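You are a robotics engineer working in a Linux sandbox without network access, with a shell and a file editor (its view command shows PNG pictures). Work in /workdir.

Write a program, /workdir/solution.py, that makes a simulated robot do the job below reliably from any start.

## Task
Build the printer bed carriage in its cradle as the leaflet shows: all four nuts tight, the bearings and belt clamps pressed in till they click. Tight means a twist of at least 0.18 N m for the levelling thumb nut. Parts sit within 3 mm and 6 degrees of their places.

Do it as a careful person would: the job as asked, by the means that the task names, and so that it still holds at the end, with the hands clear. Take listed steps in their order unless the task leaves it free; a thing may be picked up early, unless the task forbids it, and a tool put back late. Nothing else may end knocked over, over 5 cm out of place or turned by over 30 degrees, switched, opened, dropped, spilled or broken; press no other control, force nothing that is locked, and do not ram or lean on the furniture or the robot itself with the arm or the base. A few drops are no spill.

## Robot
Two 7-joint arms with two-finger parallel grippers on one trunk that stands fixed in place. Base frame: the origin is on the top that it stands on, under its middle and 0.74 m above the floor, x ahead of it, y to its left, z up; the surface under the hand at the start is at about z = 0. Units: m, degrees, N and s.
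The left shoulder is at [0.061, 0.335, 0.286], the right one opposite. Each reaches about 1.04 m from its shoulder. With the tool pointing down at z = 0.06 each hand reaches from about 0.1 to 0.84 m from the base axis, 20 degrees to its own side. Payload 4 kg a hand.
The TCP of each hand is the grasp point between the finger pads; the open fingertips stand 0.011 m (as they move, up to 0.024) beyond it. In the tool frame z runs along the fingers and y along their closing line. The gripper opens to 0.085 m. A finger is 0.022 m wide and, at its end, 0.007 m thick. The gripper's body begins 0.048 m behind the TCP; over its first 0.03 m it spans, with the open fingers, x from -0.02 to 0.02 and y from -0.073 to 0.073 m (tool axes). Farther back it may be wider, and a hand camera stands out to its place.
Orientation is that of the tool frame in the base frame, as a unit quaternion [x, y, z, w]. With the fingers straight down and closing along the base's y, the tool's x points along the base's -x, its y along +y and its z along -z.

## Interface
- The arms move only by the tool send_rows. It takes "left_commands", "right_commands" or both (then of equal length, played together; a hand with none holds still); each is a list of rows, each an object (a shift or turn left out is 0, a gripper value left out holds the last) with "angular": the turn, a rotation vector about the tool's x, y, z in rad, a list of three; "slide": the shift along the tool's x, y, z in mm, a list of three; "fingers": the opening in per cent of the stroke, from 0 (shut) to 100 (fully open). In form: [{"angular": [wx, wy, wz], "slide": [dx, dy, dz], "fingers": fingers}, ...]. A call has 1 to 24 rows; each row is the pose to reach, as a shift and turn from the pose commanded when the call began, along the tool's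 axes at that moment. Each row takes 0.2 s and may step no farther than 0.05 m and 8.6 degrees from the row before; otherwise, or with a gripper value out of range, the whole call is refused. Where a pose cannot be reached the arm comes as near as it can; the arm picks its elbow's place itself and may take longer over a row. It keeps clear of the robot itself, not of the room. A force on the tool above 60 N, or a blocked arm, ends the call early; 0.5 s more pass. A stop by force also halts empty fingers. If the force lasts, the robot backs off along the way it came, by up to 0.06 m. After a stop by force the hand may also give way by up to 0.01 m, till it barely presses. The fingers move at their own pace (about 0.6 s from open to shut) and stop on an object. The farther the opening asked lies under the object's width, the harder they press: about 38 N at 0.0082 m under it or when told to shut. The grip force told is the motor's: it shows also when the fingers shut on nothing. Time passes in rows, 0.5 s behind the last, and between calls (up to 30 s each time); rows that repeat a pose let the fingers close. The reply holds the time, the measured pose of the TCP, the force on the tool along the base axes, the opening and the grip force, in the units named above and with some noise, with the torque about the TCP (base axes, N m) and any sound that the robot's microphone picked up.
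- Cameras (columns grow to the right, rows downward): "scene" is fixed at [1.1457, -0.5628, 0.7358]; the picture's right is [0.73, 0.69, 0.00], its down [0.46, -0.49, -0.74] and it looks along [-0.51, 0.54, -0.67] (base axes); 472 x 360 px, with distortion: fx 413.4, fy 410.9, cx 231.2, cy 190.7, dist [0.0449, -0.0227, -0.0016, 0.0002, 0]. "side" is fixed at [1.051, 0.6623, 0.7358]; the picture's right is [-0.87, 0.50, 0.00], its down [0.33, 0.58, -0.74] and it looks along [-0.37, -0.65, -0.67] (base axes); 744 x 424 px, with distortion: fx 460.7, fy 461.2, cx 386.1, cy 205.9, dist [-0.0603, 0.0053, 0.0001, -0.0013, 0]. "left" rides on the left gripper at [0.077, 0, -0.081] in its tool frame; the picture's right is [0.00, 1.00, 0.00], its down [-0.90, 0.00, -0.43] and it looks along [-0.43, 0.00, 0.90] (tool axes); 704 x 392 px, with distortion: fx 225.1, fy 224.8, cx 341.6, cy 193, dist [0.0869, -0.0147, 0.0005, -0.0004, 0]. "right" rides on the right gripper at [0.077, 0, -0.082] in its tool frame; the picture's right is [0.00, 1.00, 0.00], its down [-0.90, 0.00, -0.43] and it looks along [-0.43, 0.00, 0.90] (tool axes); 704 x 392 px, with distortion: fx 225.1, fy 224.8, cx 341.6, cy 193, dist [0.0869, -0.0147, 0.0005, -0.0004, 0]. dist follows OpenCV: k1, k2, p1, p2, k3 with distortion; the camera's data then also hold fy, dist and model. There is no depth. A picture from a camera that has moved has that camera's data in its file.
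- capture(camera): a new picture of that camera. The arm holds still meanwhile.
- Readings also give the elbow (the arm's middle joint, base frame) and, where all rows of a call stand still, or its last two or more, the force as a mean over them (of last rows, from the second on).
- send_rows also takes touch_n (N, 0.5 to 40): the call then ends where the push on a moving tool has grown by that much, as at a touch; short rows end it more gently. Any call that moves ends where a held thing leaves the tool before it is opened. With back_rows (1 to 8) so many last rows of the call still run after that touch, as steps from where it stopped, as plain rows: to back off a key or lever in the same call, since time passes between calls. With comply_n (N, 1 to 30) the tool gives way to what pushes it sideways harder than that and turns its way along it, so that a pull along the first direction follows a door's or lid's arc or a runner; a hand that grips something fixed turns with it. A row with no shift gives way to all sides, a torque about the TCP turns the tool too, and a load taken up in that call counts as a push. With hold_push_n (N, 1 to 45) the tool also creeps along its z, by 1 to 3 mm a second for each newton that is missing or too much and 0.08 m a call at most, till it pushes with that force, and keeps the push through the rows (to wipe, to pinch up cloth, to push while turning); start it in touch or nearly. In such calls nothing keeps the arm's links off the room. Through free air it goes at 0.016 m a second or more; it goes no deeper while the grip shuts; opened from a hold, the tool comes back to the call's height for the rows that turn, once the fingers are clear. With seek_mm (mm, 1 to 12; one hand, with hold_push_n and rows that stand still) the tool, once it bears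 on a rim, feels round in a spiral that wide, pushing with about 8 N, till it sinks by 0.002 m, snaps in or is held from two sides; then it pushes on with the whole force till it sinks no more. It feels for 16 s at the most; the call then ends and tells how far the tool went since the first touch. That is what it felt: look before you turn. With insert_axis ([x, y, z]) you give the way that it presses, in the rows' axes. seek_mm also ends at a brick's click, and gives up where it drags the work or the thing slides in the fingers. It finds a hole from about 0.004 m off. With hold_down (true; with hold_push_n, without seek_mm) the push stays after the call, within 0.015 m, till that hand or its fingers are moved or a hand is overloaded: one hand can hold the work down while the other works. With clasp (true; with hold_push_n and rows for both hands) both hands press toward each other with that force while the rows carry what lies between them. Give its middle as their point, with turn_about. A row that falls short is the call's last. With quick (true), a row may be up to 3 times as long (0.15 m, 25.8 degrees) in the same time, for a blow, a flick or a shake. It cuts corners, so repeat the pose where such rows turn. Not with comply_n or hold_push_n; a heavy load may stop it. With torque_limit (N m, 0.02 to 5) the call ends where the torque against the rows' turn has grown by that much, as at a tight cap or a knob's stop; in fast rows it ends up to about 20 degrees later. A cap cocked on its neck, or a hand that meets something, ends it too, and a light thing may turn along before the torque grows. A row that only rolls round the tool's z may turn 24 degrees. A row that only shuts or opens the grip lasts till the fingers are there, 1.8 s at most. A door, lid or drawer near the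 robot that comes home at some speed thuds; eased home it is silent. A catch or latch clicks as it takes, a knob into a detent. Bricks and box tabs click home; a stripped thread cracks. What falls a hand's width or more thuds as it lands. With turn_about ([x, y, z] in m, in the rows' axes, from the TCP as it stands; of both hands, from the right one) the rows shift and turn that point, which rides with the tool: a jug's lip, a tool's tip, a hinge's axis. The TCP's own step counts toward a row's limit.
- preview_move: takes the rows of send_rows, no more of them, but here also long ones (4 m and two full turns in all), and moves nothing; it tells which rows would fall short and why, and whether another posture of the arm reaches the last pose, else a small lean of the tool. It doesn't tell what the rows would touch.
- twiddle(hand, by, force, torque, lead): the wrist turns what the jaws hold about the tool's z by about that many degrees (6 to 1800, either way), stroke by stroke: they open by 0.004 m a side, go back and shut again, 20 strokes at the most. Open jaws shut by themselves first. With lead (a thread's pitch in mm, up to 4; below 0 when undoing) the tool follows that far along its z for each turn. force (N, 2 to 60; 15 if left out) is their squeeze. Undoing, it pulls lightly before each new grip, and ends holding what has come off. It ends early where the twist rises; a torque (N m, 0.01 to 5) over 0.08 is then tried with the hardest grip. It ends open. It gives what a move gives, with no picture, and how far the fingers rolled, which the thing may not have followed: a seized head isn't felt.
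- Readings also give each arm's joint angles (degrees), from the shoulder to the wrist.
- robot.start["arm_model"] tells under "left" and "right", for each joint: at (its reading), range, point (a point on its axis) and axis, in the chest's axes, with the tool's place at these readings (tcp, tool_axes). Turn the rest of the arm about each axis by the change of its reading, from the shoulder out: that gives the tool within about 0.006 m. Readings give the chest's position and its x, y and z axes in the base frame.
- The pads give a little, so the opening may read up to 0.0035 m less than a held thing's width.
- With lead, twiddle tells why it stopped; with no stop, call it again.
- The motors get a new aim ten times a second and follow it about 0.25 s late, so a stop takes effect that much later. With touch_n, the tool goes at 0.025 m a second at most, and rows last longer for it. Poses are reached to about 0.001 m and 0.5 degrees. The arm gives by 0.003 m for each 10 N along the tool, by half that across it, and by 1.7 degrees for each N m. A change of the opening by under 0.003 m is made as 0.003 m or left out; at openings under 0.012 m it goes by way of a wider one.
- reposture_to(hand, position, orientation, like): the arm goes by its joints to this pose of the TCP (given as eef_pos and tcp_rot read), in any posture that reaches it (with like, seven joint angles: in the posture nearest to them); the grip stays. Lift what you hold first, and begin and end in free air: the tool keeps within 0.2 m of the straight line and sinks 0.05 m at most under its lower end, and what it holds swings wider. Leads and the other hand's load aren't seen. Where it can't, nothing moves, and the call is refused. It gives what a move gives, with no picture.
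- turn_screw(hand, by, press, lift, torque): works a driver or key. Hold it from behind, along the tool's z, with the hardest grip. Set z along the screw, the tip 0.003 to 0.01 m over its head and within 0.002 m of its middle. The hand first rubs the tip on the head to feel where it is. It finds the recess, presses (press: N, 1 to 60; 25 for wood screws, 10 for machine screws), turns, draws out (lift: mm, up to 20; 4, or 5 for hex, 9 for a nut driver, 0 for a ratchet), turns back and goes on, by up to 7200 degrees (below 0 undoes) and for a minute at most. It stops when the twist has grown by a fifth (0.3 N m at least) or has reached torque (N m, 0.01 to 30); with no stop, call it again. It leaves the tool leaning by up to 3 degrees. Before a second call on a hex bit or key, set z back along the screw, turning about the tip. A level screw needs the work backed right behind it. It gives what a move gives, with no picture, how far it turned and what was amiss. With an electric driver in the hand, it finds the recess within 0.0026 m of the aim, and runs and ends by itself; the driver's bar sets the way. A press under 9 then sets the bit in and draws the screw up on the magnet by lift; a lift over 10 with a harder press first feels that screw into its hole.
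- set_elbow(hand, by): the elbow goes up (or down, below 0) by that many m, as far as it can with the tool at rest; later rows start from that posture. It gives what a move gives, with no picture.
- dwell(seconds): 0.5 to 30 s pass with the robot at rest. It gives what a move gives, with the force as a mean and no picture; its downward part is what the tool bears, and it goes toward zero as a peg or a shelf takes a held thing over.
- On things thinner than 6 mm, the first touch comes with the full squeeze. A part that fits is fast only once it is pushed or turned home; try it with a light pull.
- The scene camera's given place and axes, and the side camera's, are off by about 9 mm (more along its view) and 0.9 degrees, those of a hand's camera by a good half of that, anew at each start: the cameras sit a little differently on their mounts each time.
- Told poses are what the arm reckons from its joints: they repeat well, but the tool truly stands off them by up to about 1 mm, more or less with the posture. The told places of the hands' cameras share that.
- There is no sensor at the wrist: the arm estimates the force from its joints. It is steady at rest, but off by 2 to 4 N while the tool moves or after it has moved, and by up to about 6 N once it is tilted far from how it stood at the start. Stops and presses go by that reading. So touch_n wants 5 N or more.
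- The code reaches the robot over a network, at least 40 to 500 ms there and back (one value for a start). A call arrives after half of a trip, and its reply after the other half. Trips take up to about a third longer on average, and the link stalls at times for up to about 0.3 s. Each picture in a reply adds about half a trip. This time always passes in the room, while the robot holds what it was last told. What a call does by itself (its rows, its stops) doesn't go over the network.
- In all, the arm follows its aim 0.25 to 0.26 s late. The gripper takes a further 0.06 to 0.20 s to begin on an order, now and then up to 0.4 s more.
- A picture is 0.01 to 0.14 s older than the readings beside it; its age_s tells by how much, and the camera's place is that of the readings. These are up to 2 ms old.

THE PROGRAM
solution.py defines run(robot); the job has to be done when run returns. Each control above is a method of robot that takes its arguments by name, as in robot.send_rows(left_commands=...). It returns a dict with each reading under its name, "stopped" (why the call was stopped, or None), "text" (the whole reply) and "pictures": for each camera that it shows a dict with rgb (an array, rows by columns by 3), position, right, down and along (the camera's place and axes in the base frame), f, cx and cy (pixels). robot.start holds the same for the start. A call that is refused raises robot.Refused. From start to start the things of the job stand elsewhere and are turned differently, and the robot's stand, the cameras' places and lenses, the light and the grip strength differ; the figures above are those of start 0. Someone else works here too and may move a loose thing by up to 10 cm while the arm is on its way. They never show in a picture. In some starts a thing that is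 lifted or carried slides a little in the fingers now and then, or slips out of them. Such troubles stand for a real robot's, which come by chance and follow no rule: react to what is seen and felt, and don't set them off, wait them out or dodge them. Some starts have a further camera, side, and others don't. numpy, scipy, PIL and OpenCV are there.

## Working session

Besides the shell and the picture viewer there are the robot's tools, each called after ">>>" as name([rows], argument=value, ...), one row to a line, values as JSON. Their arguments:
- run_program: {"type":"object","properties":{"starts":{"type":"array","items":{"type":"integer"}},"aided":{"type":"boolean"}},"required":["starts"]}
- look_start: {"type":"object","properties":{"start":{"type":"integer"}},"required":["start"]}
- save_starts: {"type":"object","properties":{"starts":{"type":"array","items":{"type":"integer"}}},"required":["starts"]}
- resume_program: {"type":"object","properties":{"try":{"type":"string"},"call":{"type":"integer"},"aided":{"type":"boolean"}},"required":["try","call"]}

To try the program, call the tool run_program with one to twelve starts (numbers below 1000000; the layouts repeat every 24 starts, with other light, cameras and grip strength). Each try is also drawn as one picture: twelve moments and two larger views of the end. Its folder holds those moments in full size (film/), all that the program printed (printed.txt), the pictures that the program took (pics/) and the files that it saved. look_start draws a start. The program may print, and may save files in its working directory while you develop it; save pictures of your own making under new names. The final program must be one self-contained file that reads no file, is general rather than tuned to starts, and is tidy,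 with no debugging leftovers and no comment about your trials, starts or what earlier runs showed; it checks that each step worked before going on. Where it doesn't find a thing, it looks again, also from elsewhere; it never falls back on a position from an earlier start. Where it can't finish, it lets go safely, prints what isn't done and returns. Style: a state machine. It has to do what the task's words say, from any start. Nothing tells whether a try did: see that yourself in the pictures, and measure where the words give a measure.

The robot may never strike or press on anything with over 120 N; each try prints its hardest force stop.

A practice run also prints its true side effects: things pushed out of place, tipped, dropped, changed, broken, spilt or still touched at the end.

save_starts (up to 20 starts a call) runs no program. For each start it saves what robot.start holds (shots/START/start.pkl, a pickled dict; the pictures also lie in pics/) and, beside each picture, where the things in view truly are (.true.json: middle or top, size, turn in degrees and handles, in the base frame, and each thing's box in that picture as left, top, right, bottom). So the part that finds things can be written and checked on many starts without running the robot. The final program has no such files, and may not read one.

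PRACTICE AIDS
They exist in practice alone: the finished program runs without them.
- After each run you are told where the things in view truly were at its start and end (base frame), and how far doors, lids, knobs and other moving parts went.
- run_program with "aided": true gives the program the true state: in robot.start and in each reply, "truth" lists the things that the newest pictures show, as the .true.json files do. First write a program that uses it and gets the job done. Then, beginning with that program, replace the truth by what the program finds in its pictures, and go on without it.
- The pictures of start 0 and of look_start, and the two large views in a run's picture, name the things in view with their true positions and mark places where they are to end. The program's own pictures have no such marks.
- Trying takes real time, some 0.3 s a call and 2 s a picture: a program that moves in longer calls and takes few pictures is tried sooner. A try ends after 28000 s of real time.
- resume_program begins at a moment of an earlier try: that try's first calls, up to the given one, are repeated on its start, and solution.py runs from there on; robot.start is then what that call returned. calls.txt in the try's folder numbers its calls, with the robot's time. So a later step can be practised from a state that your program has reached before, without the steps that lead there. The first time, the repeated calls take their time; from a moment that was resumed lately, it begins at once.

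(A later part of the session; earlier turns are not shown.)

```bash
cd /workdir && cat src/a_geometry.py src/b_robot.py src/c_view.py src/d_fit.py
```

```text
"""Builds the printer bed carriage in its cradle.

Order of work, as on the leaflet: bed, springs, carriage plate, thumb nuts, bearings, belt clamps.
Lengths are in metres and angles in radians; part drawings are given in millimetres.
A pose is a 4 x 4 matrix in the base frame unless said otherwise.
"""
from collections import Counter, namedtuple
from contextlib import suppress
from dataclasses import dataclass
from itertools import product

import cv2
import numpy as np
from scipy.optimize import least_squares
from scipy.sparse.csgraph import dijkstra
from scipy.spatial.transform import Rotation

MM = 0.001
DEG = np.pi / 180
X, Y, Z = np.eye(3)


class Trouble(Exception):
    """A step did not go as planned."""


# ---------------------------------------------------------------- geometry

def pose(position=(0, 0, 0), turn=(0, 0, 0)):
    matrix = np.eye(4)
    matrix[:3, :3] = Rotation.from_rotvec(turn).as_matrix()
    matrix[:3, 3] = position
    return matrix


def shift(x=0.0, y=0.0, z=0.0):
    return pose((x, y, z))


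def spin(axis, angle):
    return pose(turn=axis * angle)


def inverse(matrix):
    return np.linalg.inv(matrix)


def carry(matrix, points):
    return np.asarray(points) @ matrix[:3, :3].T + matrix[:3, 3]


def placed(matrix, solids):
    return [carry(matrix, solid) for solid in solids]


def turn_of(matrix):
    return Rotation.from_matrix(matrix[:3, :3]).as_rotvec()


def yaw_of(matrix):
    return np.arctan2(matrix[1, 0], matrix[0, 0])


def tilt_of(matrix):
    return np.arccos(np.clip(matrix[2, 2], -1, 1))


def norm(vectors):
    return np.linalg.norm(vectors, axis=-1)


def apart(first, second):
    """Level distance between two poses."""
    return norm(first[:2, 3] - second[:2, 3])


def between(first, second, share):
    blend = first @ pose(turn=share * turn_of(inverse(first) @ second))
    blend[:3, 3] = first[:3, 3] + share * (second[:3, 3] - first[:3, 3])
    return blend


def raised(matrix, height):
    return shift(z=height) @ matrix


def pointing(heading, lean):
    """The tool pointing down, its camera toward the heading and its fingers leaning that way."""
    return spin(Z, heading) @ spin(Y, -lean) @ spin(X, np.pi)


def block(x0, x1, y0, y1, z0, z1):
    """Corners of a box drawn in millimetres."""
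    return np.array(list(product((x0, x1), (y0, y1), (z0, z1)))) * MM


def rod(x, y, z0, z1, radius, sides=24):
    """Corners of an upright cylinder drawn in millimetres."""
    angles = np.arange(sides) * 2 * np.pi / sides
    return np.array([(x + radius * np.cos(a), y + radius * np.sin(a), z) for z in (z0, z1) for a in angles]) * MM


def covers(place, solids, point, margin=0.0):
    """Whether a point lies over or under the outline box of some solids."""
    corners, local = np.vstack(solids)[:, :2], carry(inverse(place), point)[:2]
    return bool((local >= corners.min(0) - margin).all() and (local <= corners.max(0) + margin).all())


def balls_of(solids):
    """Points all over the outline boxes of some solids, as balls of no size."""
    points = [np.array(list(product(*(np.linspace(low, high, int((high - low) / 0.014) + 2)
                                      for low, high in zip(solid.min(0), solid.max(0)))))) for solid in solids]
    return np.pad(np.vstack(points), ((0, 0), (0, 1)))


def moved_balls(matrix, balls):
    return np.column_stack([carry(matrix, balls[:, :3]), balls[:, 3]])


def lowest(balls):
    return (balls[:, 2] - balls[:, 3]).min()


class Obstacles:
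    """Boxes and balls that the arm has to keep off."""

    def __init__(self):
        self.frames, self.halves = [], []
        self.balls = np.zeros((0, 4))

    def add(self, place, solids):
        for solid in solids:
            low, high = solid.min(0), solid.max(0)
            self.frames.append(inverse(place @ pose((low + high) / 2))[:3])
            self.halves.append((high - low) / 2)

    def add_balls(self, balls):
        self.balls = np.vstack([self.balls, balls])

    def gaps(self, balls):
        """For each of these balls (x, y, z, radius), the gap to the nearest obstacle."""
        centres = balls[:, :3]
        frames = np.array(self.frames)
        beyond = np.abs(centres @ frames[:, :, :3].transpose(0, 2, 1) + frames[:, None, :, 3])
        beyond -= np.array(self.halves)[:, None]
        to_boxes = norm(np.maximum(beyond, 0)) + np.minimum(beyond.max(-1), 0)
        to_balls = norm(centres - self.balls[:, None, :3]) - self.balls[:, 3:]
        return np.vstack([to_boxes, to_balls]).min(0) - balls[:, 3]

    def clearance(self, balls):
        """The least gap between any of these balls and the obstacles or the bench."""
        return min(self.gaps(balls).min(), lowest(balls))
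# ---------------------------------------------------------------- the robot's build

STROKE = 0.085
PAD_HALF_WIDTH = 0.011
PAD_THICKNESS = 0.007
PAD_LENGTH = 0.0375
CAMERA_AT = np.array([0.077, 0.0, -0.081])
CAMERA_LOOKS = np.array([-0.43, 0.0, 0.903])
CAMERA_DOWN = np.array([-0.903, 0.0, -0.43])
HAND_BALLS = np.array([(0, 22, -69, 21), (0, -22, -69, 21), (0, 0, -105, 39), (0, 0, -140, 43), (0, 0, -180, 48),
                       (0, 0, -225, 52), (0, 0, -268, 58), (0, 0, -310, 68), (82, 0, -92, 30),
                       (50, 0, -120, 24), (50, 0, -168, 34),
                       *product((-45,), (-17, 0, 17), (-92, -107, -122), (13,))]) * MM
TRUNK = [block(-85, 85, -85, 85, 0, 130), block(-60, 60, -60, 60, 0, 900)]

# For each joint: the range that may be used and the range that is comfortable, in degrees.
JOINT_USABLE = np.array([(-165, 165), (-20, 110), (-1, 1), (17, 141), (-140, 140), (14, 112), (-163, 163)]) * DEG
JOINT_EASY = np.array([(-120, 120), (0, 80), (-1, 1), (45, 125), (-50, 50), (35, 95), (-100, 100)]) * DEG
JOINT_STRAIN = np.array([0.3, 1.0, 0.0, 12.0, 0.6, 7.0, 1.0])


def reach_of_fingers(opening):
    """How far the fingertips stand beyond the TCP; the pads swing on links as they shut."""
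    link, open_offset = 0.05715, 0.0376
    offset = open_offset - (STROKE - opening) / 2
    return 0.0105 + np.sqrt(link ** 2 - offset ** 2) - np.sqrt(link ** 2 - open_offset ** 2)


def hand_balls(opening):
    """The hand as balls (x, y, z, radius) in the tool frame; the pads are a lattice of points."""
    tip, half = reach_of_fingers(opening), opening / 2
    finger = [(x, half + y, tip - z, 0.0) for x in np.linspace(-PAD_HALF_WIDTH, PAD_HALF_WIDTH, 6)
              for y in (0, PAD_THICKNESS / 2, PAD_THICKNESS) for z in (0, 0.005, 0.011, 0.018)]
    finger += [(0, half + 0.007, tip - 0.018, 0.007), (0, half + 0.009, tip - 0.032, 0.011),
               (0, half + 0.013, tip - 0.050, 0.017), (0, 0.5 * half + 0.031, -0.066, 0.021)]
    finger = np.array(finger)
    return np.vstack([finger, finger * (1, -1, 1, 1), HAND_BALLS])


def finger_solids(opening):
    """The fingers as they hide things from the hand's camera, in the tool frame."""
    tip, half = reach_of_fingers(opening) / MM, opening / 2 / MM
    pad = block(-11, 11, half, half + 7, tip - 38, tip - 1)
    holder = np.vstack([block(-7, 7, half, half + 13, tip - 12, tip - 11),
                        block(-13, 13, half + 2, half + 20, tip - 50, tip - 42)])
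    links = np.vstack([block(-19, 19, half + 2, half + 24, tip - 44, tip - 42), block(-20, 20, 8, 80, -62, -60),
                       block(-15, 15, half + 20, half + 44, tip - 56, tip - 48)])
    palm = block(-25, 25, 0, 40, -70, -51)
    return [solid * (1, side, 1) for solid in (pad, holder, links, palm) for side in (1, -1)]


class Kinematics:
    """One arm's joints, with a closed solution for the posture that has the elbow straight up."""

    def __init__(self, model, readings):
        chest = pose(readings["chest position"])
        chest[:3, :3] = np.array(readings["chest axes"]).T
        self.points = carry(chest, model["point"])
        self.axes = np.array(model["axis"]) @ chest[:3, :3].T
        self.axes /= norm(self.axes)[:, None]
        self.tool = chest @ pose(model["tcp"], Rotation.from_matrix(np.array(model["tool_axes"]).T).as_rotvec())
        self.points, self.axes, self.tool = self.forward(-np.radians(model["at"]))
        self.signs = np.sign(self.axes[:, 1] + self.axes[:, 2])
        self.shoulder = np.append(self.points[0, :2], self.points[1, 2])
        self.upper_arm, self.forearm, self.hand = np.diff(np.append(self.points[1::2, 2], self.tool[2, 3]))

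    def forward(self, joints):
        """Points on the joints, their axes and the tool's pose."""
        motion = np.eye(4)
        points, axes = [], []
        for point, axis, step in zip(self.points, self.axes,
                                     Rotation.from_rotvec(self.axes * joints[:, None]).as_matrix()):
            points.append(carry(motion, point))
            axes.append(motion[:3, :3] @ axis)
            motion[:3, 3] += motion[:3, :3] @ (point - step @ point)
            motion[:3, :3] = motion[:3, :3] @ step
        return np.array(points), np.array(axes), motion @ self.tool

    def solve(self, poses):
        """Joint angles and strain for each pose; the strain is infinite for a pose out of reach."""
        poses = np.reshape(poses, (-1, 4, 4))
        wrist = poses[:, :3, 3] - self.hand * poses[:, :3, 2] - self.shoulder
        swing = np.arctan2(wrist[:, 1], wrist[:, 0])
        cosine = (norm(wrist) ** 2 - self.upper_arm ** 2 - self.forearm ** 2) / (2 * self.upper_arm * self.forearm)
        elbow = np.arccos(np.clip(cosine, -1, 1))
        lift = np.arctan2(norm(wrist[:, :2]), wrist[:, 2]) - np.arctan2(
            self.forearm * np.sin(elbow), self.upper_arm + self.forearm * np.cos(elbow))
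        forearm = Rotation.from_euler("ZY", np.column_stack([swing, lift + elbow])).as_matrix()
        rest = forearm.transpose(0, 2, 1) @ poses[:, :3, :3] @ self.tool[:3, :3].T
        joints = np.column_stack([swing, lift, 0 * lift, elbow, np.arctan2(rest[:, 1, 2], rest[:, 0, 2]),
                                  np.arccos(np.clip(rest[:, 2, 2], -1, 1)), np.arctan2(rest[:, 2, 1], -rest[:, 2, 0])])
        strain = (joints - np.clip(joints, *JOINT_EASY.T)) ** 2 @ JOINT_STRAIN
        strain[(joints != np.clip(joints, *JOINT_USABLE.T)).any(1)] = np.inf
        return joints * self.signs, strain

    def link_balls(self, joints):
        """Upper arm and forearm as balls, and the tool's pose."""
        points, _, tool = self.forward(joints)
        shoulder, elbow, wrist = points[1::2]
        centres = [shoulder + share * (elbow - shoulder) for share in np.linspace(0.3, 1, 6)]
        centres += [elbow + share * (wrist - elbow) for share in np.linspace(0.2, 0.8, 4)]
        return np.column_stack([centres, np.full(len(centres), 0.062)]), tool


# ---------------------------------------------------------------- pictures

class View:
    """A picture with its camera's pose; `screens` are solids in front of it, such as the fingers."""

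    def __init__(self, picture, gains=np.ones(3)):
        self.rgb = picture["rgb"]
        self.balance(gains)
        axes = np.column_stack([picture["right"], picture["down"], picture["along"]])
        self.pose = pose(picture["position"], Rotation.from_matrix(axes).as_rotvec())
        self.focal = np.array([picture["f"], picture.get("fy", picture["f"])], float)
        self.centre = np.array([picture["cx"], picture["cy"]], float)
        self.distortion = np.array(picture.get("dist", np.zeros(5)), float)
        self.size = np.array(self.rgb.shape[1::-1])
        self.tool = None
        self.screens = []

    @property
    def eye(self):
        return self.pose[:3, 3]

    def mount(self, mount):
        """Sets where the camera sits on the tool."""
        self.pose = self.tool @ mount

    def balance(self, gains):
        self.rgb = (self.rgb * gains).astype(np.float32)
        self.maps = {}

    def map(self, colour):
        """How much each pixel has a colour; the last two maps are kept."""
        if colour not in self.maps:
            self.maps = dict([*list(self.maps.items())[-1:], (colour, colour(self.rgb).astype(np.float32))])
        return self.maps[colour]

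    def flatten(self, points):
        """Where the points would show without the lens's distortion, per unit of focal length."""
        local = (np.asarray(points) - self.eye) @ self.pose[:3, :3]
        return local[..., :2] / np.maximum(local[..., 2:], 0.002)

    def project(self, points):
        flat = self.flatten(points)
        x, y = flat[..., 0], flat[..., 1]
        k1, k2, p1, p2, k3 = self.distortion
        square = np.minimum(x * x + y * y, 3.0)
        radial = 1 + square * (k1 + square * (k2 + square * k3))
        bent = np.stack([x * radial + 2 * p1 * x * y + p2 * (square + 2 * np.minimum(x * x, 3.0)),
                         y * radial + 2 * p2 * x * y + p1 * (square + 2 * np.minimum(y * y, 3.0))], -1)
        return bent * self.focal + self.centre

    def meet(self, pixel, height):
        """Where the sight line through a pixel comes down to a height."""
        lens = np.array([(self.focal[0], 0, self.centre[0]), (0, self.focal[1], self.centre[1]), (0, 0, 1)])
        sight = self.pose[:3, :3] @ np.append(cv2.undistortPoints(np.array([[pixel]], float), lens, self.distortion), 1)
        return self.eye + sight * (height - self.eye[2]) / min(sight[2], -0.001)

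    def inside(self, pixels, margin=0):
        return ((pixels >= margin) & (pixels <= self.size - 1 - margin)).all(-1)

    def shows(self, point, mask):
        pixel = self.project(point)
        return bool(self.inside(pixel) and mask[int(pixel[1]), int(pixel[0])])

    def paint(self, solids):
        """A mask of the pixels that these convex solids cover."""
        mask = np.zeros(self.rgb.shape[:2], np.uint8)
        for solid in solids:
            ring = solid[cv2.convexHull(self.flatten(solid).astype(np.float32), returnPoints=False)[:, 0]]
            shares = np.linspace(0, 1, 4, endpoint=False)[:, None]
            ring = (ring[:, None] + shares * (np.roll(ring, -1, 0) - ring)[:, None]).reshape(-1, 3)
            corners = np.clip(self.project(ring), -3000, 3000)
            cv2.fillPoly(mask, [np.round(corners * 16).astype(np.int32)], 1, shift=4)
        return mask > 0

    def clear(self, screens=()):
        """A mask of the pixels that no screen hides."""
        return ~widen(self.paint([*self.screens, *screens]), 2)


class Chart:
    """A level grid over the bench, on which pictures are laid out as if seen from straight above."""

    def __init__(self, middle, half_size, cell, height):
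        self.cell, self.height = cell, height
        self.origin = np.asarray(middle[:2]) - half_size
        xs, ys = (np.arange(int(2 * half / cell) + 1) * cell for half in np.broadcast_to(half_size, 2))
        self.points = np.stack(np.broadcast_arrays(self.origin[0] + xs[:, None], self.origin[1] + ys, height), -1)

    def overlay(self, views, colour, screens=()):
        """How much each cell has a colour, as a mean over the views that show it; steep and near views count most."""
        total, weights = 0.0, 1e-6
        for view in views:
            pixels = view.project(self.points).astype(np.float32)
            shown = cv2.remap(view.clear(screens).astype(np.float32), pixels, None, cv2.INTER_NEAREST)
            weight = shown * (view.eye[2] / norm(self.points - view.eye) ** 2) ** 2
            total = total + weight * cv2.remap(view.map(colour), pixels, None, cv2.INTER_LINEAR)
            weights = weights + weight
        return (total / weights).astype(np.float32)


def widen(mask, pixels):
    return cv2.dilate(mask.astype(np.uint8), np.ones((2 * pixels + 1, 2 * pixels + 1), np.uint8)) > 0


def soft(value, low, high):
    """0 at `low` and beyond, rising to 1 at `high` and beyond."""
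    return np.clip((value - low) / (high - low), 0, 1)


# ---------------------------------------------------------------- fitting drawings to pictures

MOST_PIXELS_PER_MM = 3.5


def match(chart, evidence, wanted, unwanted, yaws):
    """The place where the evidence fills the wanted shapes and avoids the others; gives its pose and score."""
    half = int(max(norm(solid[:, :2]).max() for solid in wanted + unwanted) / chart.cell) + 1
    best = (np.eye(4), -np.inf)
    for yaw in yaws:
        masks = np.zeros((2, 2 * half + 1, 2 * half + 1), np.float32)
        for mask, solids in zip(masks, (wanted, unwanted)):
            for solid in solids:
                corners = carry(spin(Z, yaw), solid)[:, 1::-1] / chart.cell + half
                cv2.fillConvexPoly(mask, cv2.convexHull(np.round(corners * 16).astype(np.int32)), 1, shift=4)
        masks[1] *= 1 - masks[0]
        kernel = masks[0] / masks[0].sum() - masks[1] / masks[1].sum()
        scores = cv2.filter2D(evidence, -1, kernel, borderType=cv2.BORDER_CONSTANT)
        cell = np.unravel_index(scores.argmax(), scores.shape)
        if scores[cell] > best[1]:
            best = (shift(*chart.points[cell][:2]) @ spin(Z, yaw), float(scores[cell]))
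    return best


def outline(view, solids, screens, spacing=2.5):
    """Points on the visible outline of a group of convex solids, and the outward directions in the picture."""
    hulls = []
    for solid in [*solids, *screens]:
        flat = view.flatten(solid) * view.focal[0]
        order = cv2.convexHull(flat.astype(np.float32), returnPoints=False)[:, 0]
        sides = np.roll(flat[order], -1, 0) - flat[order]
        lengths = np.maximum(norm(sides), 1e-6)
        hulls.append((solid[order], flat[order], sides[:, ::-1] * (1, -1) / lengths[:, None], lengths))
    points, normals = [], []
    for index, (ring, _, outward, lengths) in enumerate(hulls[:len(solids)]):
        edges = np.roll(ring, -1, 0) - ring
        lengths = np.minimum(lengths, MOST_PIXELS_PER_MM * norm(edges) / MM + 1e-6)
        ends = np.cumsum(lengths)
        along = np.arange(spacing / 2, ends[-1], max(spacing, ends[-1] / 400))
        side = np.searchsorted(ends, along)
        shares = 1 - (ends[side] - along) / lengths[side]
        samples = ring[side] + shares[:, None] * edges[side]
        probes = view.flatten(samples) * view.focal[0] + 1.5 * outward[side]
        keep = view.inside(view.project(samples), 6)
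        for other, (_, corners, walls, _) in enumerate(hulls):
            if other != index:
                keep &= (probes @ walls.T - (corners * walls).sum(1)).max(1) > (1.0 if other < len(solids) else 2.5)
        points.append(samples[keep])
        normals.append(outward[side][keep])
    return np.vstack(points), np.vstack(normals)


def sample_across(image, pixels, normals, steps):
    """The image along short lines through the pixels, averaged over a narrow band."""
    lines = pixels[:, None] + steps[:, None] * normals[:, None]
    sideways = normals[:, None, ::-1] * (1, -1)
    return np.mean([cv2.remap(image, (lines + side * sideways).astype(np.float32), None, cv2.INTER_LINEAR,
                              borderMode=cv2.BORDER_REPLICATE) for side in (-0.8, 0, 0.8)], 0)


def find_edges(rgb, likeness, pixels, normals, reach):
    """Where a colour ends along each normal, to a fraction of a pixel, and whether it clearly ends there."""
    steps = np.arange(-reach - 1.5, reach + 1.6, 0.5)
    profile = sample_across(likeness, pixels, normals, steps)
    drops = (profile[:, :-6] - profile[:, 6:]) * (1 - 0.25 * (steps[3:-3] / reach) ** 2)
    edges = pixels + steps[3:-3][drops.argmax(1), None] * normals
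    found = drops.max(1) > 0.3
    window = np.arange(-2.25, 2.3, 0.5)
    for _ in range(2):
        colours = sample_across(rgb, edges, normals, window)
        inner, outer = colours[:, :1], colours[:, -1:]
        share = ((colours - outer) * (inner - outer)).sum(-1) / (((inner - outer) ** 2).sum(-1) + 1e-9)
        edges = edges + np.clip(0.5 * share.sum(1) - 2.5, -1, 1)[:, None] * normals
    return edges, found


def measure_outline(view, layers, place, reach, screens=()):
    """Pairs points of a drawing with the edges in the picture: points, normals, edges and how many were sought."""
    pairs, sought = [np.zeros((0, 7))], 0
    for layer in layers:
        points, normals = outline(view, placed(place, layer.solids),
                                  [*placed(place, layer.screens), *view.screens, *screens])
        if len(points):
            edges, found = find_edges(view.rgb, view.map(layer.colour), view.project(points), normals, reach)
            pairs.append(np.hstack([carry(inverse(place), points), normals, edges])[found])
            sought += len(points)
    pairs = np.vstack(pairs)
    return pairs[:, :3], pairs[:, 3:5], pairs[:, 5:], sought


Layer = namedtuple("Layer", "colour solids screens", defaults=((),))
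Fit = namedtuple("Fit", "pose support count")


def fit(views, layers, guess, frame, spread, reaches=(6, 4, 2, 2), screens=()):
    """Moves a drawing till its outline lies on the edges in the pictures.

    `spread` tells how far the guess may be off along and about the axes of `frame`, in millimetres and degrees.
    The support is the share of the outline that ends up on an edge.
    """
    def moved(change):
        return frame @ pose(change[:3] * spread[:3] * MM, change[3:] * spread[3:] * DEG) @ inverse(frame) @ guess

    def misses(change):
        place = moved(change)
        return np.concatenate([((view.project(carry(place, points)) - edges) * normals).sum(1)
                               for view, (points, normals, edges, _) in zip(views, pairs)])

    change = np.zeros(6)
    for reach in reaches:
        pairs = [measure_outline(view, layers, moved(change), reach, screens) for view in views]
        if sum(len(pair[0]) for pair in pairs) < 6:
            return Fit(guess, 0.0, 0)
        for scale in (reach / 2, reach / 4, max(reach / 8, 0.5), max(reach / 8, 0.5)):
            miss = misses(change)
            slopes = np.column_stack([(misses(change + 0.01 * step) - miss) / 0.01 for step in np.eye(6)])
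            weighted = slopes.T / (1 + (miss / scale) ** 2)
            change = change - np.linalg.solve(weighted @ slopes + np.eye(6), weighted @ miss + change)
    count = int((np.abs(misses(change)) < 1.0).sum())
    return Fit(moved(change), count / sum(pair[3] for pair in pairs), count)


def resemblance(views, layer, place, clear):
    """How well a colour fills the shape of a drawing and ends at its outline, from 0 to 1.

    `clear` holds for each view the mask of the pixels that nothing hides.
    """
    scores = []
    for view in views:
        corners = view.project(carry(place, np.vstack(layer.solids)))
        if view.inside(corners).mean() < 0.5:
            continue
        left, top = np.maximum(corners.min(0).astype(int) - 8, 0)
        right, bottom = corners.max(0).astype(int) + 9
        window = np.s_[top:bottom, left:right]
        solids = placed(place, layer.solids)
        depth = norm(np.vstack(solids).mean(0) - view.eye)
        in_front = [screen for screen in placed(place, layer.screens) if norm(screen.mean(0) - view.eye) < depth]
        shape = view.paint(solids)[window] & ~view.paint(in_front)[window]
        likeness, shown = view.map(layer.colour)[window], clear[view][window]
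        if (shape & shown).sum() > 0.5 * shape.sum():
            rim = widen(shape, int(np.clip(np.sqrt(shape.sum()) / 4, 2, 7))) & ~shape & shown
            scores.append(likeness[shape & shown].mean() - likeness[rim].sum() / max(rim.sum(), 1))
    return float(np.mean(scores or [0.0]))


def calibrate(views, mount, cradle):
    """Finds how a hand's camera sits on the tool from views of the cradle's mat; gives that and the cradle."""
    def unpack(values):
        return (mount @ pose(values[:3] * MM, values[3:6] * DEG),
                cradle @ pose((*values[6:8] * MM, 0), Z * values[8] * DEG))

    def misses(values):
        camera, place = unpack(values)
        for view in views:
            view.mount(camera)
        return np.concatenate([((view.project(carry(place, points)) - edges) * normals).sum(1) + values[9]
                               for view, (points, normals, edges, _) in zip(views, pairs)] + [0.05 * values])

    values = np.zeros(10)
    for reach in (16, 10, 5, 3, 2):
        pairs = [measure_outline(view, MAT, unpack(values)[1], reach) for view in views]
        values = least_squares(misses, values, loss="soft_l1", f_scale=0.3).x
        support = (np.abs(misses(values)) < 0.8).sum() / (sum(pair[3] for pair in pairs) + 10)
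    if support < 0.6:
        raise Trouble("the cradle's mat does not show clearly")
    return unpack(values)
```

```bash
cd /workdir && cat src/e_parts.py src/ee_find.py
```

```text
# ---------------------------------------------------------------- colours

def tint(rgb):
    """Hue in degrees (-180 to 180), saturation and value."""
    hue, saturation, value = np.moveaxis(cv2.cvtColor(rgb, cv2.COLOR_RGB2HSV), -1, 0)
    return (hue + 180) % 360 - 180, saturation, value


def green(rgb):
    red, middle, blue = np.moveaxis(rgb, -1, 0)
    return soft((middle - red) / (middle + 20), 0.02, 0.16) * soft((middle - blue) / (middle + 20), -0.1, 0.0)


def crimson(rgb):
    hue, saturation, value = tint(rgb)
    return soft(hue, 11, 6) * soft(hue, -30, -20) * soft(saturation, 0.25, 0.4) * soft(value, 20, 40)


def orange(rgb):
    hue, saturation, value = tint(rgb)
    return (soft(hue - 15 * saturation, 17.5, 13.5) * soft(hue, 4, 9) * soft(saturation, 0.25, 0.4)
            * soft(value, 20, 40))


def heater(rgb):
    hue, saturation, _ = tint(rgb)
    return soft(hue - 15 * saturation, 17.5, 13.5) * soft(hue, -20, -10) * soft(saturation, 0.18, 0.4)


def yellow(rgb):
    hue, saturation, _ = tint(cv2.GaussianBlur(rgb, (0, 0), 0.7))
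    coils = soft(hue, 37.5, 41.5) * soft(hue, 70, 60) * soft(saturation, 0.45, 0.6)
    return cv2.morphologyEx(coils, cv2.MORPH_CLOSE, cv2.getStructuringElement(cv2.MORPH_ELLIPSE, (9, 9)))


def grey(rgb):
    red, middle, blue = np.moveaxis(rgb, -1, 0)
    return soft((red - blue) / (red + 15), 0.3, 0.15) * soft((middle - red) / (middle + 20), 0.16, 0.08)


def dark(rgb):
    return grey(rgb) * soft(rgb[..., 0] / np.percentile(rgb[::4, ::4, 0], 75), 0.9, 0.7)


def pale(rgb):
    return grey(rgb) * soft(rgb[..., 0] / np.percentile(rgb[::4, ::4, 0], 75), 0.6, 0.9)


# ---------------------------------------------------------------- the bench

CORNERS = list(product((1, -1), repeat=2))
MAT_TOP = 0.010
STOPS = ([block(sx * 37, sx * 63, sy * 79, sy * 88, 0, 20) for sx, sy in CORNERS]
         + [block(sx * 101, sx * 110, sy * 25, sy * 51, 0, 20) for sx, sy in CORNERS])
BOARD = block(-121, 121, -99, 99, 0, 10)
MAT = [Layer(green, [block(-100, 100, -78, 78, 9.9, 10)], STOPS)]

# Patches of the mat, of its board and of the bench, with their colours under neutral light.
SWATCHES = [([block(-95, 95, -72, 72, 9.9, 10)], (0.73, 1, 0.79)),
            ([block(-30, 30, side * 84, side * 94, 9.9, 10) for side in (1, -1)], (1.18, 1, 0.73)),
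            ([block(-400, 400, side * 115, side * 170, 0, 0.1) for side in (1, -1)], (1.33, 1, 0.68))]

# The leaflet's frame is the middle of its foot line, with x toward the reader.
LEAFLET = [block(-195, -step * 17, -215, 215, step * 33.5, step * 33.5 + 33.5) for step in range(8)]

# The bench's frame is the cradle's middle, with x away from the robot. Stock stands behind the work,
# and other people's things beside it.
SURROUNDINGS = [block(-600, -365, -700, 700, 0, 100), block(-600, 250, 660, 1500, 0, 270)]
WORKPLACE = block(-370, 210, -620, 640, 0, 0)
OVERVIEW = [(0.03, 0.3, 0), (-0.18, 0.3, 0), (0.03, -0.3, 0), (-0.18, -0.3, 0)]
CLOSE_VIEWS = [(x, y * side, 0) for y in (0.46, 0.23, 0, -0.23, -0.46) for x, side in ((0.05, 1), (-0.2, 1))]
LEAFLET_ANYWHERE = [solid * (1, 1.7, 1) - (0.27, 0, 0) for solid in LEAFLET]
UNKNOWN_BENCH = block(-1500, 1500, -1500, 1500, 0, 270)


# ---------------------------------------------------------------- the parts

Grasp = namedtuple("Grasp", "tool width cost")
LEANS = np.arange(-37.5, 46, 7.5) * DEG
HALF_TURN = [np.eye(4), spin(Z, np.pi)]
ANY_TURN = [spin(Z, angle) for angle in np.arange(0, 360, 15) * DEG]


@dataclass(eq=False)
class Kind:
    """A sort of part: how it looks, the room it takes, the ways it can lie, and how it may be held."""
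    name: str
    count: int
    layers: list
    bulk: list
    rests: list
    symmetries: list
    grasps: list


def pinch(heading, lean, width, corner, cost=0.0):
    """A grasp with the lowest corner of the pads at `corner`: so far behind the part's axis, and so high."""
    side = 1 if lean >= 0 else -1
    tool = (spin(Z, heading * DEG) @ shift(-side * corner[0] * MM, 0, corner[1] * MM) @ pointing(0, lean)
            @ shift(side * PAD_HALF_WIDTH, 0, -reach_of_fingers(width * MM)))
    return Grasp(tool, width * MM, cost + 0.8 * lean ** 2)


def top_grasps(heading, width, floor, cost=0.0):
    """Grasps from above at several leans, with the pads reaching down to a height.

    Leaning back costs more, since it brings the camera low.
    """
    return [pinch(heading, lean, width, (11 * np.cos(lean) * (1 - abs(lean) / (50 * DEG)), floor),
                  cost + 1.5 * min(lean, 0) ** 2) for lean in LEANS]


def tipping_grasps(heading, width, half_depth):
    """Slanted grasps whose pads clear the bench both when the part lies and when it stands."""
    return [pinch(heading, side * lean, width, (22 * np.cos(lean) - half_depth + 2, 2), 0.6)
            for lean in np.arange(30, 66, 5) * DEG for side in (1, -1)]


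def lying_grasps(lying, grasps):
    """Grasps that are drawn for a part as it lies, from either side, in the part's own frame."""
    return [grasp._replace(tool=inverse(lying) @ turn @ grasp.tool) for grasp in grasps for turn in HALF_TURN]


BED_TOP = 3
STUD_TOP = 34
STUDS = [(sx * 85, sy * 63) for sx, sy in ((1, 1), (-1, -1), (-1, 1), (1, -1))]
TERMINAL = block(-15.5, 15.5, -11, 11, BED_TOP, 18)
STUD_RODS = [rod(x, y, BED_TOP, STUD_TOP, 2.5, 8) for x, y in STUDS]
BED = Kind(
    "heated bed", 1,
    [Layer(heater, [block(-96.8, 96.8, -74.5, 74.5, 3.9, 4)], [TERMINAL, *STUD_RODS])],
    [block(-100, 100, -78, 78, 0, BED_TOP), TERMINAL, *STUD_RODS],
    [np.eye(4)], HALF_TURN,
    top_grasps(0, 22, 6.5) + top_grasps(90, 31, 6.5))

SPRING_LENGTH = 20
COIL = rod(0, 0, 0, SPRING_LENGTH, 6)
COIL_LYING = shift(-0.01, 0, 0.006) @ spin(Y, 90 * DEG)
SPRING = Kind(
    "levelling spring", 4, [Layer(yellow, [COIL])], [COIL],
    [np.eye(4), COIL_LYING],
    ANY_TURN + [shift(z=SPRING_LENGTH * MM) @ spin(X, np.pi) @ turn for turn in ANY_TURN],
    top_grasps(0, 12, 7) + tipping_grasps(0, 12, 6) + lying_grasps(COIL_LYING, top_grasps(0, 12, 1.5)))

PLATE_TOP = 4
PLATE_ARMS = [carry(shift(x * MM, y * MM) @ spin(Z, np.arctan2(np.sign(y) * 0.466, np.sign(x))),
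                    block(-50, 0, -8.2, 8.2, 0, PLATE_TOP)) for x, y in STUDS]
PLATE_BODY = [block(-45.5, 45.5, -59.5, 59.5, 0, PLATE_TOP), *PLATE_ARMS,
              *(rod(x, y, 0, PLATE_TOP, 12.5) for x, y in STUDS)]
PLATE_FITTINGS = ([block(-33.5, 33.5, -9.6, 9.6, PLATE_TOP, 13), block(-12, 12, -9.5, 9.5, PLATE_TOP, 15)]
                  + [block(-25, 25, y - 5.6, y + 5.6, PLATE_TOP, 7) for y in (44, -44)]
                  + [block(sx * 24.5, sx * 27, sy * 33, sy * 55, PLATE_TOP, 12.7) for sx, sy in CORNERS]
                  + [block(sx * 14.5, sx * 24.5, y + sy * 8.2, y + sy * 11.3, PLATE_TOP, 18)
                     for sx, sy in CORNERS for y in (44, -44)])
PLATE = Kind(
    "carriage plate", 1,
    [Layer(dark, PLATE_BODY, PLATE_FITTINGS), Layer(green, PLATE_FITTINGS)], PLATE_BODY + PLATE_FITTINGS,
    [np.eye(4)], HALF_TURN,
    top_grasps(0, 19, PLATE_TOP + 2) + top_grasps(90, 67, PLATE_TOP + 2))

# The nut goes on with its brass hub down.
WHEEL = rod(0, 0, 3, 13, 15.5)
HUB = rod(0, 0, 0, 3, 7.8)
NUT_FLIPPED = shift(z=0.013) @ spin(X, np.pi)
NUT_ON_EDGE = shift(-0.008, 0, 0.0153) @ spin(Y, 90 * DEG)
TURNING_GRASPS = top_grasps(0, 31, 2.5)
NUT = Kind(
    "thumb nut", 4, [Layer(crimson, [WHEEL], [HUB])], [WHEEL, HUB],
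    [np.eye(4), NUT_FLIPPED, NUT_ON_EDGE], ANY_TURN,
    TURNING_GRASPS + tipping_grasps(0, 31, 15.3) + lying_grasps(NUT_FLIPPED, tipping_grasps(0, 31, 15.3))[::2])

# The bearing's frame is its middle, with x along its bore. Only its top looks grey: the rest mirrors the bench.
SLEEVE = carry(spin(Y, 90 * DEG), rod(0, 0, -22.5, 22.5, 7.5))
SHINE = np.vstack([SLEEVE[SLEEVE[:, 2] > 4.5 * MM], carry(spin(Y, 90 * DEG), rod(-1.7, 0, -14, 14, 5.8))])
BEARING = Kind(
    "linear bearing", 2, [Layer(grey, [SHINE])], [SLEEVE],
    [shift(z=0.0075)], HALF_TURN,
    top_grasps(0, 15, -5) + top_grasps(90, 45, -0.5, cost=0.5))

# The clamp's frame is the end of its tongue, with z toward its head.
CLAMP_SHAPE = [block(-7, 7, -6, 6, 0, 10), block(-9, 9, -8, 8, 10, 20)]
CLAMP_LYING = shift(0, 0.01, 0.008) @ spin(X, 90 * DEG)
CLAMP_UPENDED = shift(z=0.02) @ spin(X, np.pi)
CLAMP = Kind(
    "belt clamp", 2, [Layer(orange, CLAMP_SHAPE)], CLAMP_SHAPE,
    [CLAMP_LYING, np.eye(4), CLAMP_UPENDED], HALF_TURN,
    top_grasps(90, 18, 12.5) + top_grasps(0, 16, 12.5) + tipping_grasps(90, 18, 8)
    + lying_grasps(CLAMP_LYING, top_grasps(90, 18, 2) + top_grasps(0, 20, 2, cost=0.5)
                   + top_grasps(90, 18, 11.2, cost=1.0) + top_grasps(0, 20, 11.2, cost=2.0))
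    + lying_grasps(CLAMP_UPENDED, top_grasps(90, 18, 2)[::2] + tipping_grasps(90, 18, 8)[::3]))

TRAY = block(-30, 30, -40, 40, 7.9, 8)
REST = Kind("bearing rest", 1, [Layer(grey, [TRAY])], [block(-30, 30, -40, 40, 0, 12)], [np.eye(4)], HALF_TURN, [])

FLAT = (BED, PLATE, REST)
SMALL = (SPRING, NUT, BEARING, CLAMP)

# The leaflet's steps, in order: the seats of each kind in the frame of its base (None for the cradle),
# and how far over its seat a part meets the rim of its way in.
Fitting = namedtuple("Fitting", "base seats depth")
STACK = (BED_TOP + SPRING_LENGTH) * MM
NUT_ENTRY = 0.0045
ASSEMBLY = {
    BED: Fitting(None, [shift(z=MAT_TOP)], 0.010),
    SPRING: Fitting(BED, [shift(x * MM, y * MM, BED_TOP * MM) for x, y in STUDS], 0.031),
    PLATE: Fitting(BED, [shift(z=STACK)], 0.011),
    NUT: Fitting(BED, [shift(x * MM, y * MM, STACK + PLATE_TOP * MM + NUT_ENTRY) for x, y in STUDS], 0.0025),
    BEARING: Fitting(PLATE, [shift(0, side * 0.044, 0.0145) for side in (1, -1)], 0.007),
    CLAMP: Fitting(PLATE, [shift(side * 0.023, 0, PLATE_TOP * MM) for side in (1, -1)], 0.009)}
# ---------------------------------------------------------------- finding things

# How far a pose may be off, in millimetres and degrees along and about level axes.
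ON_THE_BENCH = np.array([4, 4, 0.01, 0.01, 0.01, 8])
ASKEW = np.array([6, 6, 8, 5, 5, 8])
LEANING = np.array([4, 4, 4, 12, 12, 12])
Find = namedtuple("Find", "score pose")


class Part:
    def __init__(self, kind, place):
        self.kind, self.pose = kind, place
        self.fitted = False
        self.fast = False

    @property
    def middle(self):
        return carry(self.pose, middle_of(self.kind.bulk))

    @property
    def solids(self):
        return placed(self.pose, self.kind.bulk)

    @property
    def level(self):
        return any(self.pose[2, :3] @ rest[2, :3] > np.cos(4 * DEG) for rest in self.kind.rests)


def middle_of(solids):
    corners = np.vstack(solids)
    return (corners.min(0) + corners.max(0)) / 2


def colour_gains(views, cradle):
    """The gains that take a camera's colour cast out of its pictures."""
    casts = []
    for solids, neutral in SWATCHES:
        seen = np.median(np.vstack([view.rgb[view.paint(placed(cradle, solids)) & view.clear()] for view in views]), 0)
        casts.append(np.log(seen / seen[1] / neutral))
    return np.exp(-np.mean(casts, 0))


def find_cradle(views, near=None):
    if near is None:
        chart, yaws = Chart((0.3, 0.0), np.array([0.8, 1.2]), 0.005, MAT_TOP), np.arange(0, 180, 6) * DEG
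    else:
        chart, yaws = Chart(near[:2, 3], 0.2, 0.002, MAT_TOP), yaw_of(near) + np.arange(-12, 13) * DEG
    place, score = match(chart, chart.overlay(views, green), MAT[0].solids, [BOARD], yaws)
    if score < 0.45:
        raise Trouble("the cradle is not in sight")
    return place


def find_leaflet(views, bench):
    chart = Chart(carry(bench, (-0.3, 0, 0)), np.array([0.16, 0.6]), 0.002, 0.0)
    place, score = match(chart, chart.overlay(views, pale), [block(-14, 0, -210, 210, 0, 0)],
                         [block(0, 14, -210, 210, 0, 0), block(-14, 14, -300, 300, 0, 0)],
                         yaw_of(bench) + np.arange(-20, 21) * DEG)
    return place if score > 0.5 else None


def best_views(views, point, count):
    """The nearest views that have a point well inside the picture."""
    showing = [view for view in views if view.inside(view.project(point), 12)]
    return sorted(showing, key=lambda view: norm(view.eye - point))[:count]


def find_flat(kind, views, bench, screens):
    """The pose of a large flat part, or None. It lies on the bench, unless it fits clearly better higher up."""
    layer = kind.layers[0]
    reach = np.abs(np.vstack(layer.solids)).max(0) / MM + 12
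    best, least = None, 0.4
    for height, spread in ((0, ON_THE_BENCH), (0.006, ASKEW), (0.02, ASKEW), (0.034, ASKEW)):
        chart = Chart(carry(bench, middle_of([WORKPLACE])), np.ptp(WORKPLACE, axis=0)[:2] / 2 + 0.04, 0.003,
                      height + 0.004)
        guess, score = match(chart, chart.overlay(views, layer.colour, screens), layer.solids,
                             [block(-reach[0], reach[0], -reach[1], reach[1], 0, 0)], np.arange(0, 180, 3) * DEG)
        if score > 0.35:
            guess = raised(guess, height)
            found = fit(best_views(views, guess[:3, 3], 3), kind.layers, guess, guess, spread, (8, 6, 4, 2, 2), screens)
            rise = max((carry(found.pose, solid) - solid)[:, 2].max() for solid in layer.solids)
            if found.support > least and (height == 0 or rise > 0.005):
                best, least = found.pose, found.support + (0.08 if height == 0 else 0)
    return best


def spots(kind, view, clear, floor):
    """The pixels in the middle of the spots that have the colour and the size of a small part."""
    layer = kind.layers[0]
    _, _, stats, pixels = cv2.connectedComponentsWithStats(((view.map(layer.colour) > 0.5) & clear).astype(np.uint8))
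    for area, pixel in zip(stats[1:, cv2.CC_STAT_AREA], pixels[1:]):
        point = view.meet(pixel, 0.01)
        if area > 20 and floor(point) is not None:
            if 0.3 < area / max(view.paint(placed(shift(*point[:2]) @ kind.rests[0], layer.solids)).sum(), 1) < 2.8:
                yield point, pixel


def best_first(finds):
    return sorted(finds, key=lambda find: -find.score)


def centre_of(kind):
    """The middle of what shows of a small part."""
    return np.vstack(kind.layers[0].solids).mean(0)


def best_fit(kind, views, guesses, spread, screens):
    """Fits the likeliest of some guesses at the pose of a small part, and gives the best."""
    layer, clear = kind.layers[0], {view: view.clear(screens) for view in views}
    guesses = best_first(Find(resemblance(views[:2], layer, guess, clear), guess) for guess in guesses)
    if guesses[0].score < 0.3:
        return guesses[0]
    fits = [fit(views, kind.layers, guess, pose(carry(guess, centre_of(kind))), spread, (4, 3, 2), screens).pose
            for _, guess in guesses[:6]]
    return best_first(Find(resemblance(views, layer, place, clear), place) for place in fits)[0]


def find_small(kind, views, screens, floor):
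    """The small parts of a kind that lie level, the likeliest first.

    `floor` tells the height of what lies at a point, or None where no part is looked for.
    """
    middle = centre_of(kind)
    clear = {view: view.clear(screens) for view in views}
    sightings = [(view, point, pixel) for view in views for point, pixel in spots(kind, view, clear[view], floor)]
    found = []
    for view, point, pixel in sorted(sightings, key=lambda sighting: norm(sighting[0].eye - sighting[1])):
        if any(score > 0.75 and norm((carry(place, middle) - point)[:2]) < 0.016 for score, place in found):
            continue
        near = [view, *best_views([other for other in views if other is not view and other.shows(point, clear[other])],
                                  point, 2)]
        guesses = []
        for rest, turn in product(kind.rests, ANY_TURN):
            turned = shift(z=floor(point)) @ turn @ rest
            centre = carry(turned, middle)
            guesses.append(pose(view.meet(pixel, centre[2]) - centre) @ turned)
        found.append(best_fit(kind, near, guesses, ON_THE_BENCH, screens))
    distinct = []
    for find in best_first(found):
        if find.score > 0.45 and all(norm(carry(find.pose - other.pose, middle)) > 0.014 for other in distinct):
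            distinct.append(find)
    return distinct


def find_leaning(kind, views, screens, floor, point):
    """A small part near a point that may lie any way and at any height, going by close views from several sides."""
    lines = []
    for view in views:
        pixels = [pixel for _, pixel in spots(kind, view, view.clear(screens), floor)] or [view.project(point)]
        pixel = pixels[norm(pixels - view.project(point)).argmin()]
        lines.append(view.meet(pixel, np.arange(0, 0.07, MM)[:, None]))
    crossing = np.mean(lines, 0)[np.var(lines, 0).sum(1).argmin()]
    turns = [turn @ spin(Y, pitch * DEG) @ rest for rest in kind.rests for turn in ANY_TURN[::2]
             for pitch in (-40, -20, 0, 20, 40)]
    return best_fit(kind, views, [pose(crossing - carry(turn, centre_of(kind))) @ turn for turn in turns],
                    LEANING, screens)
```

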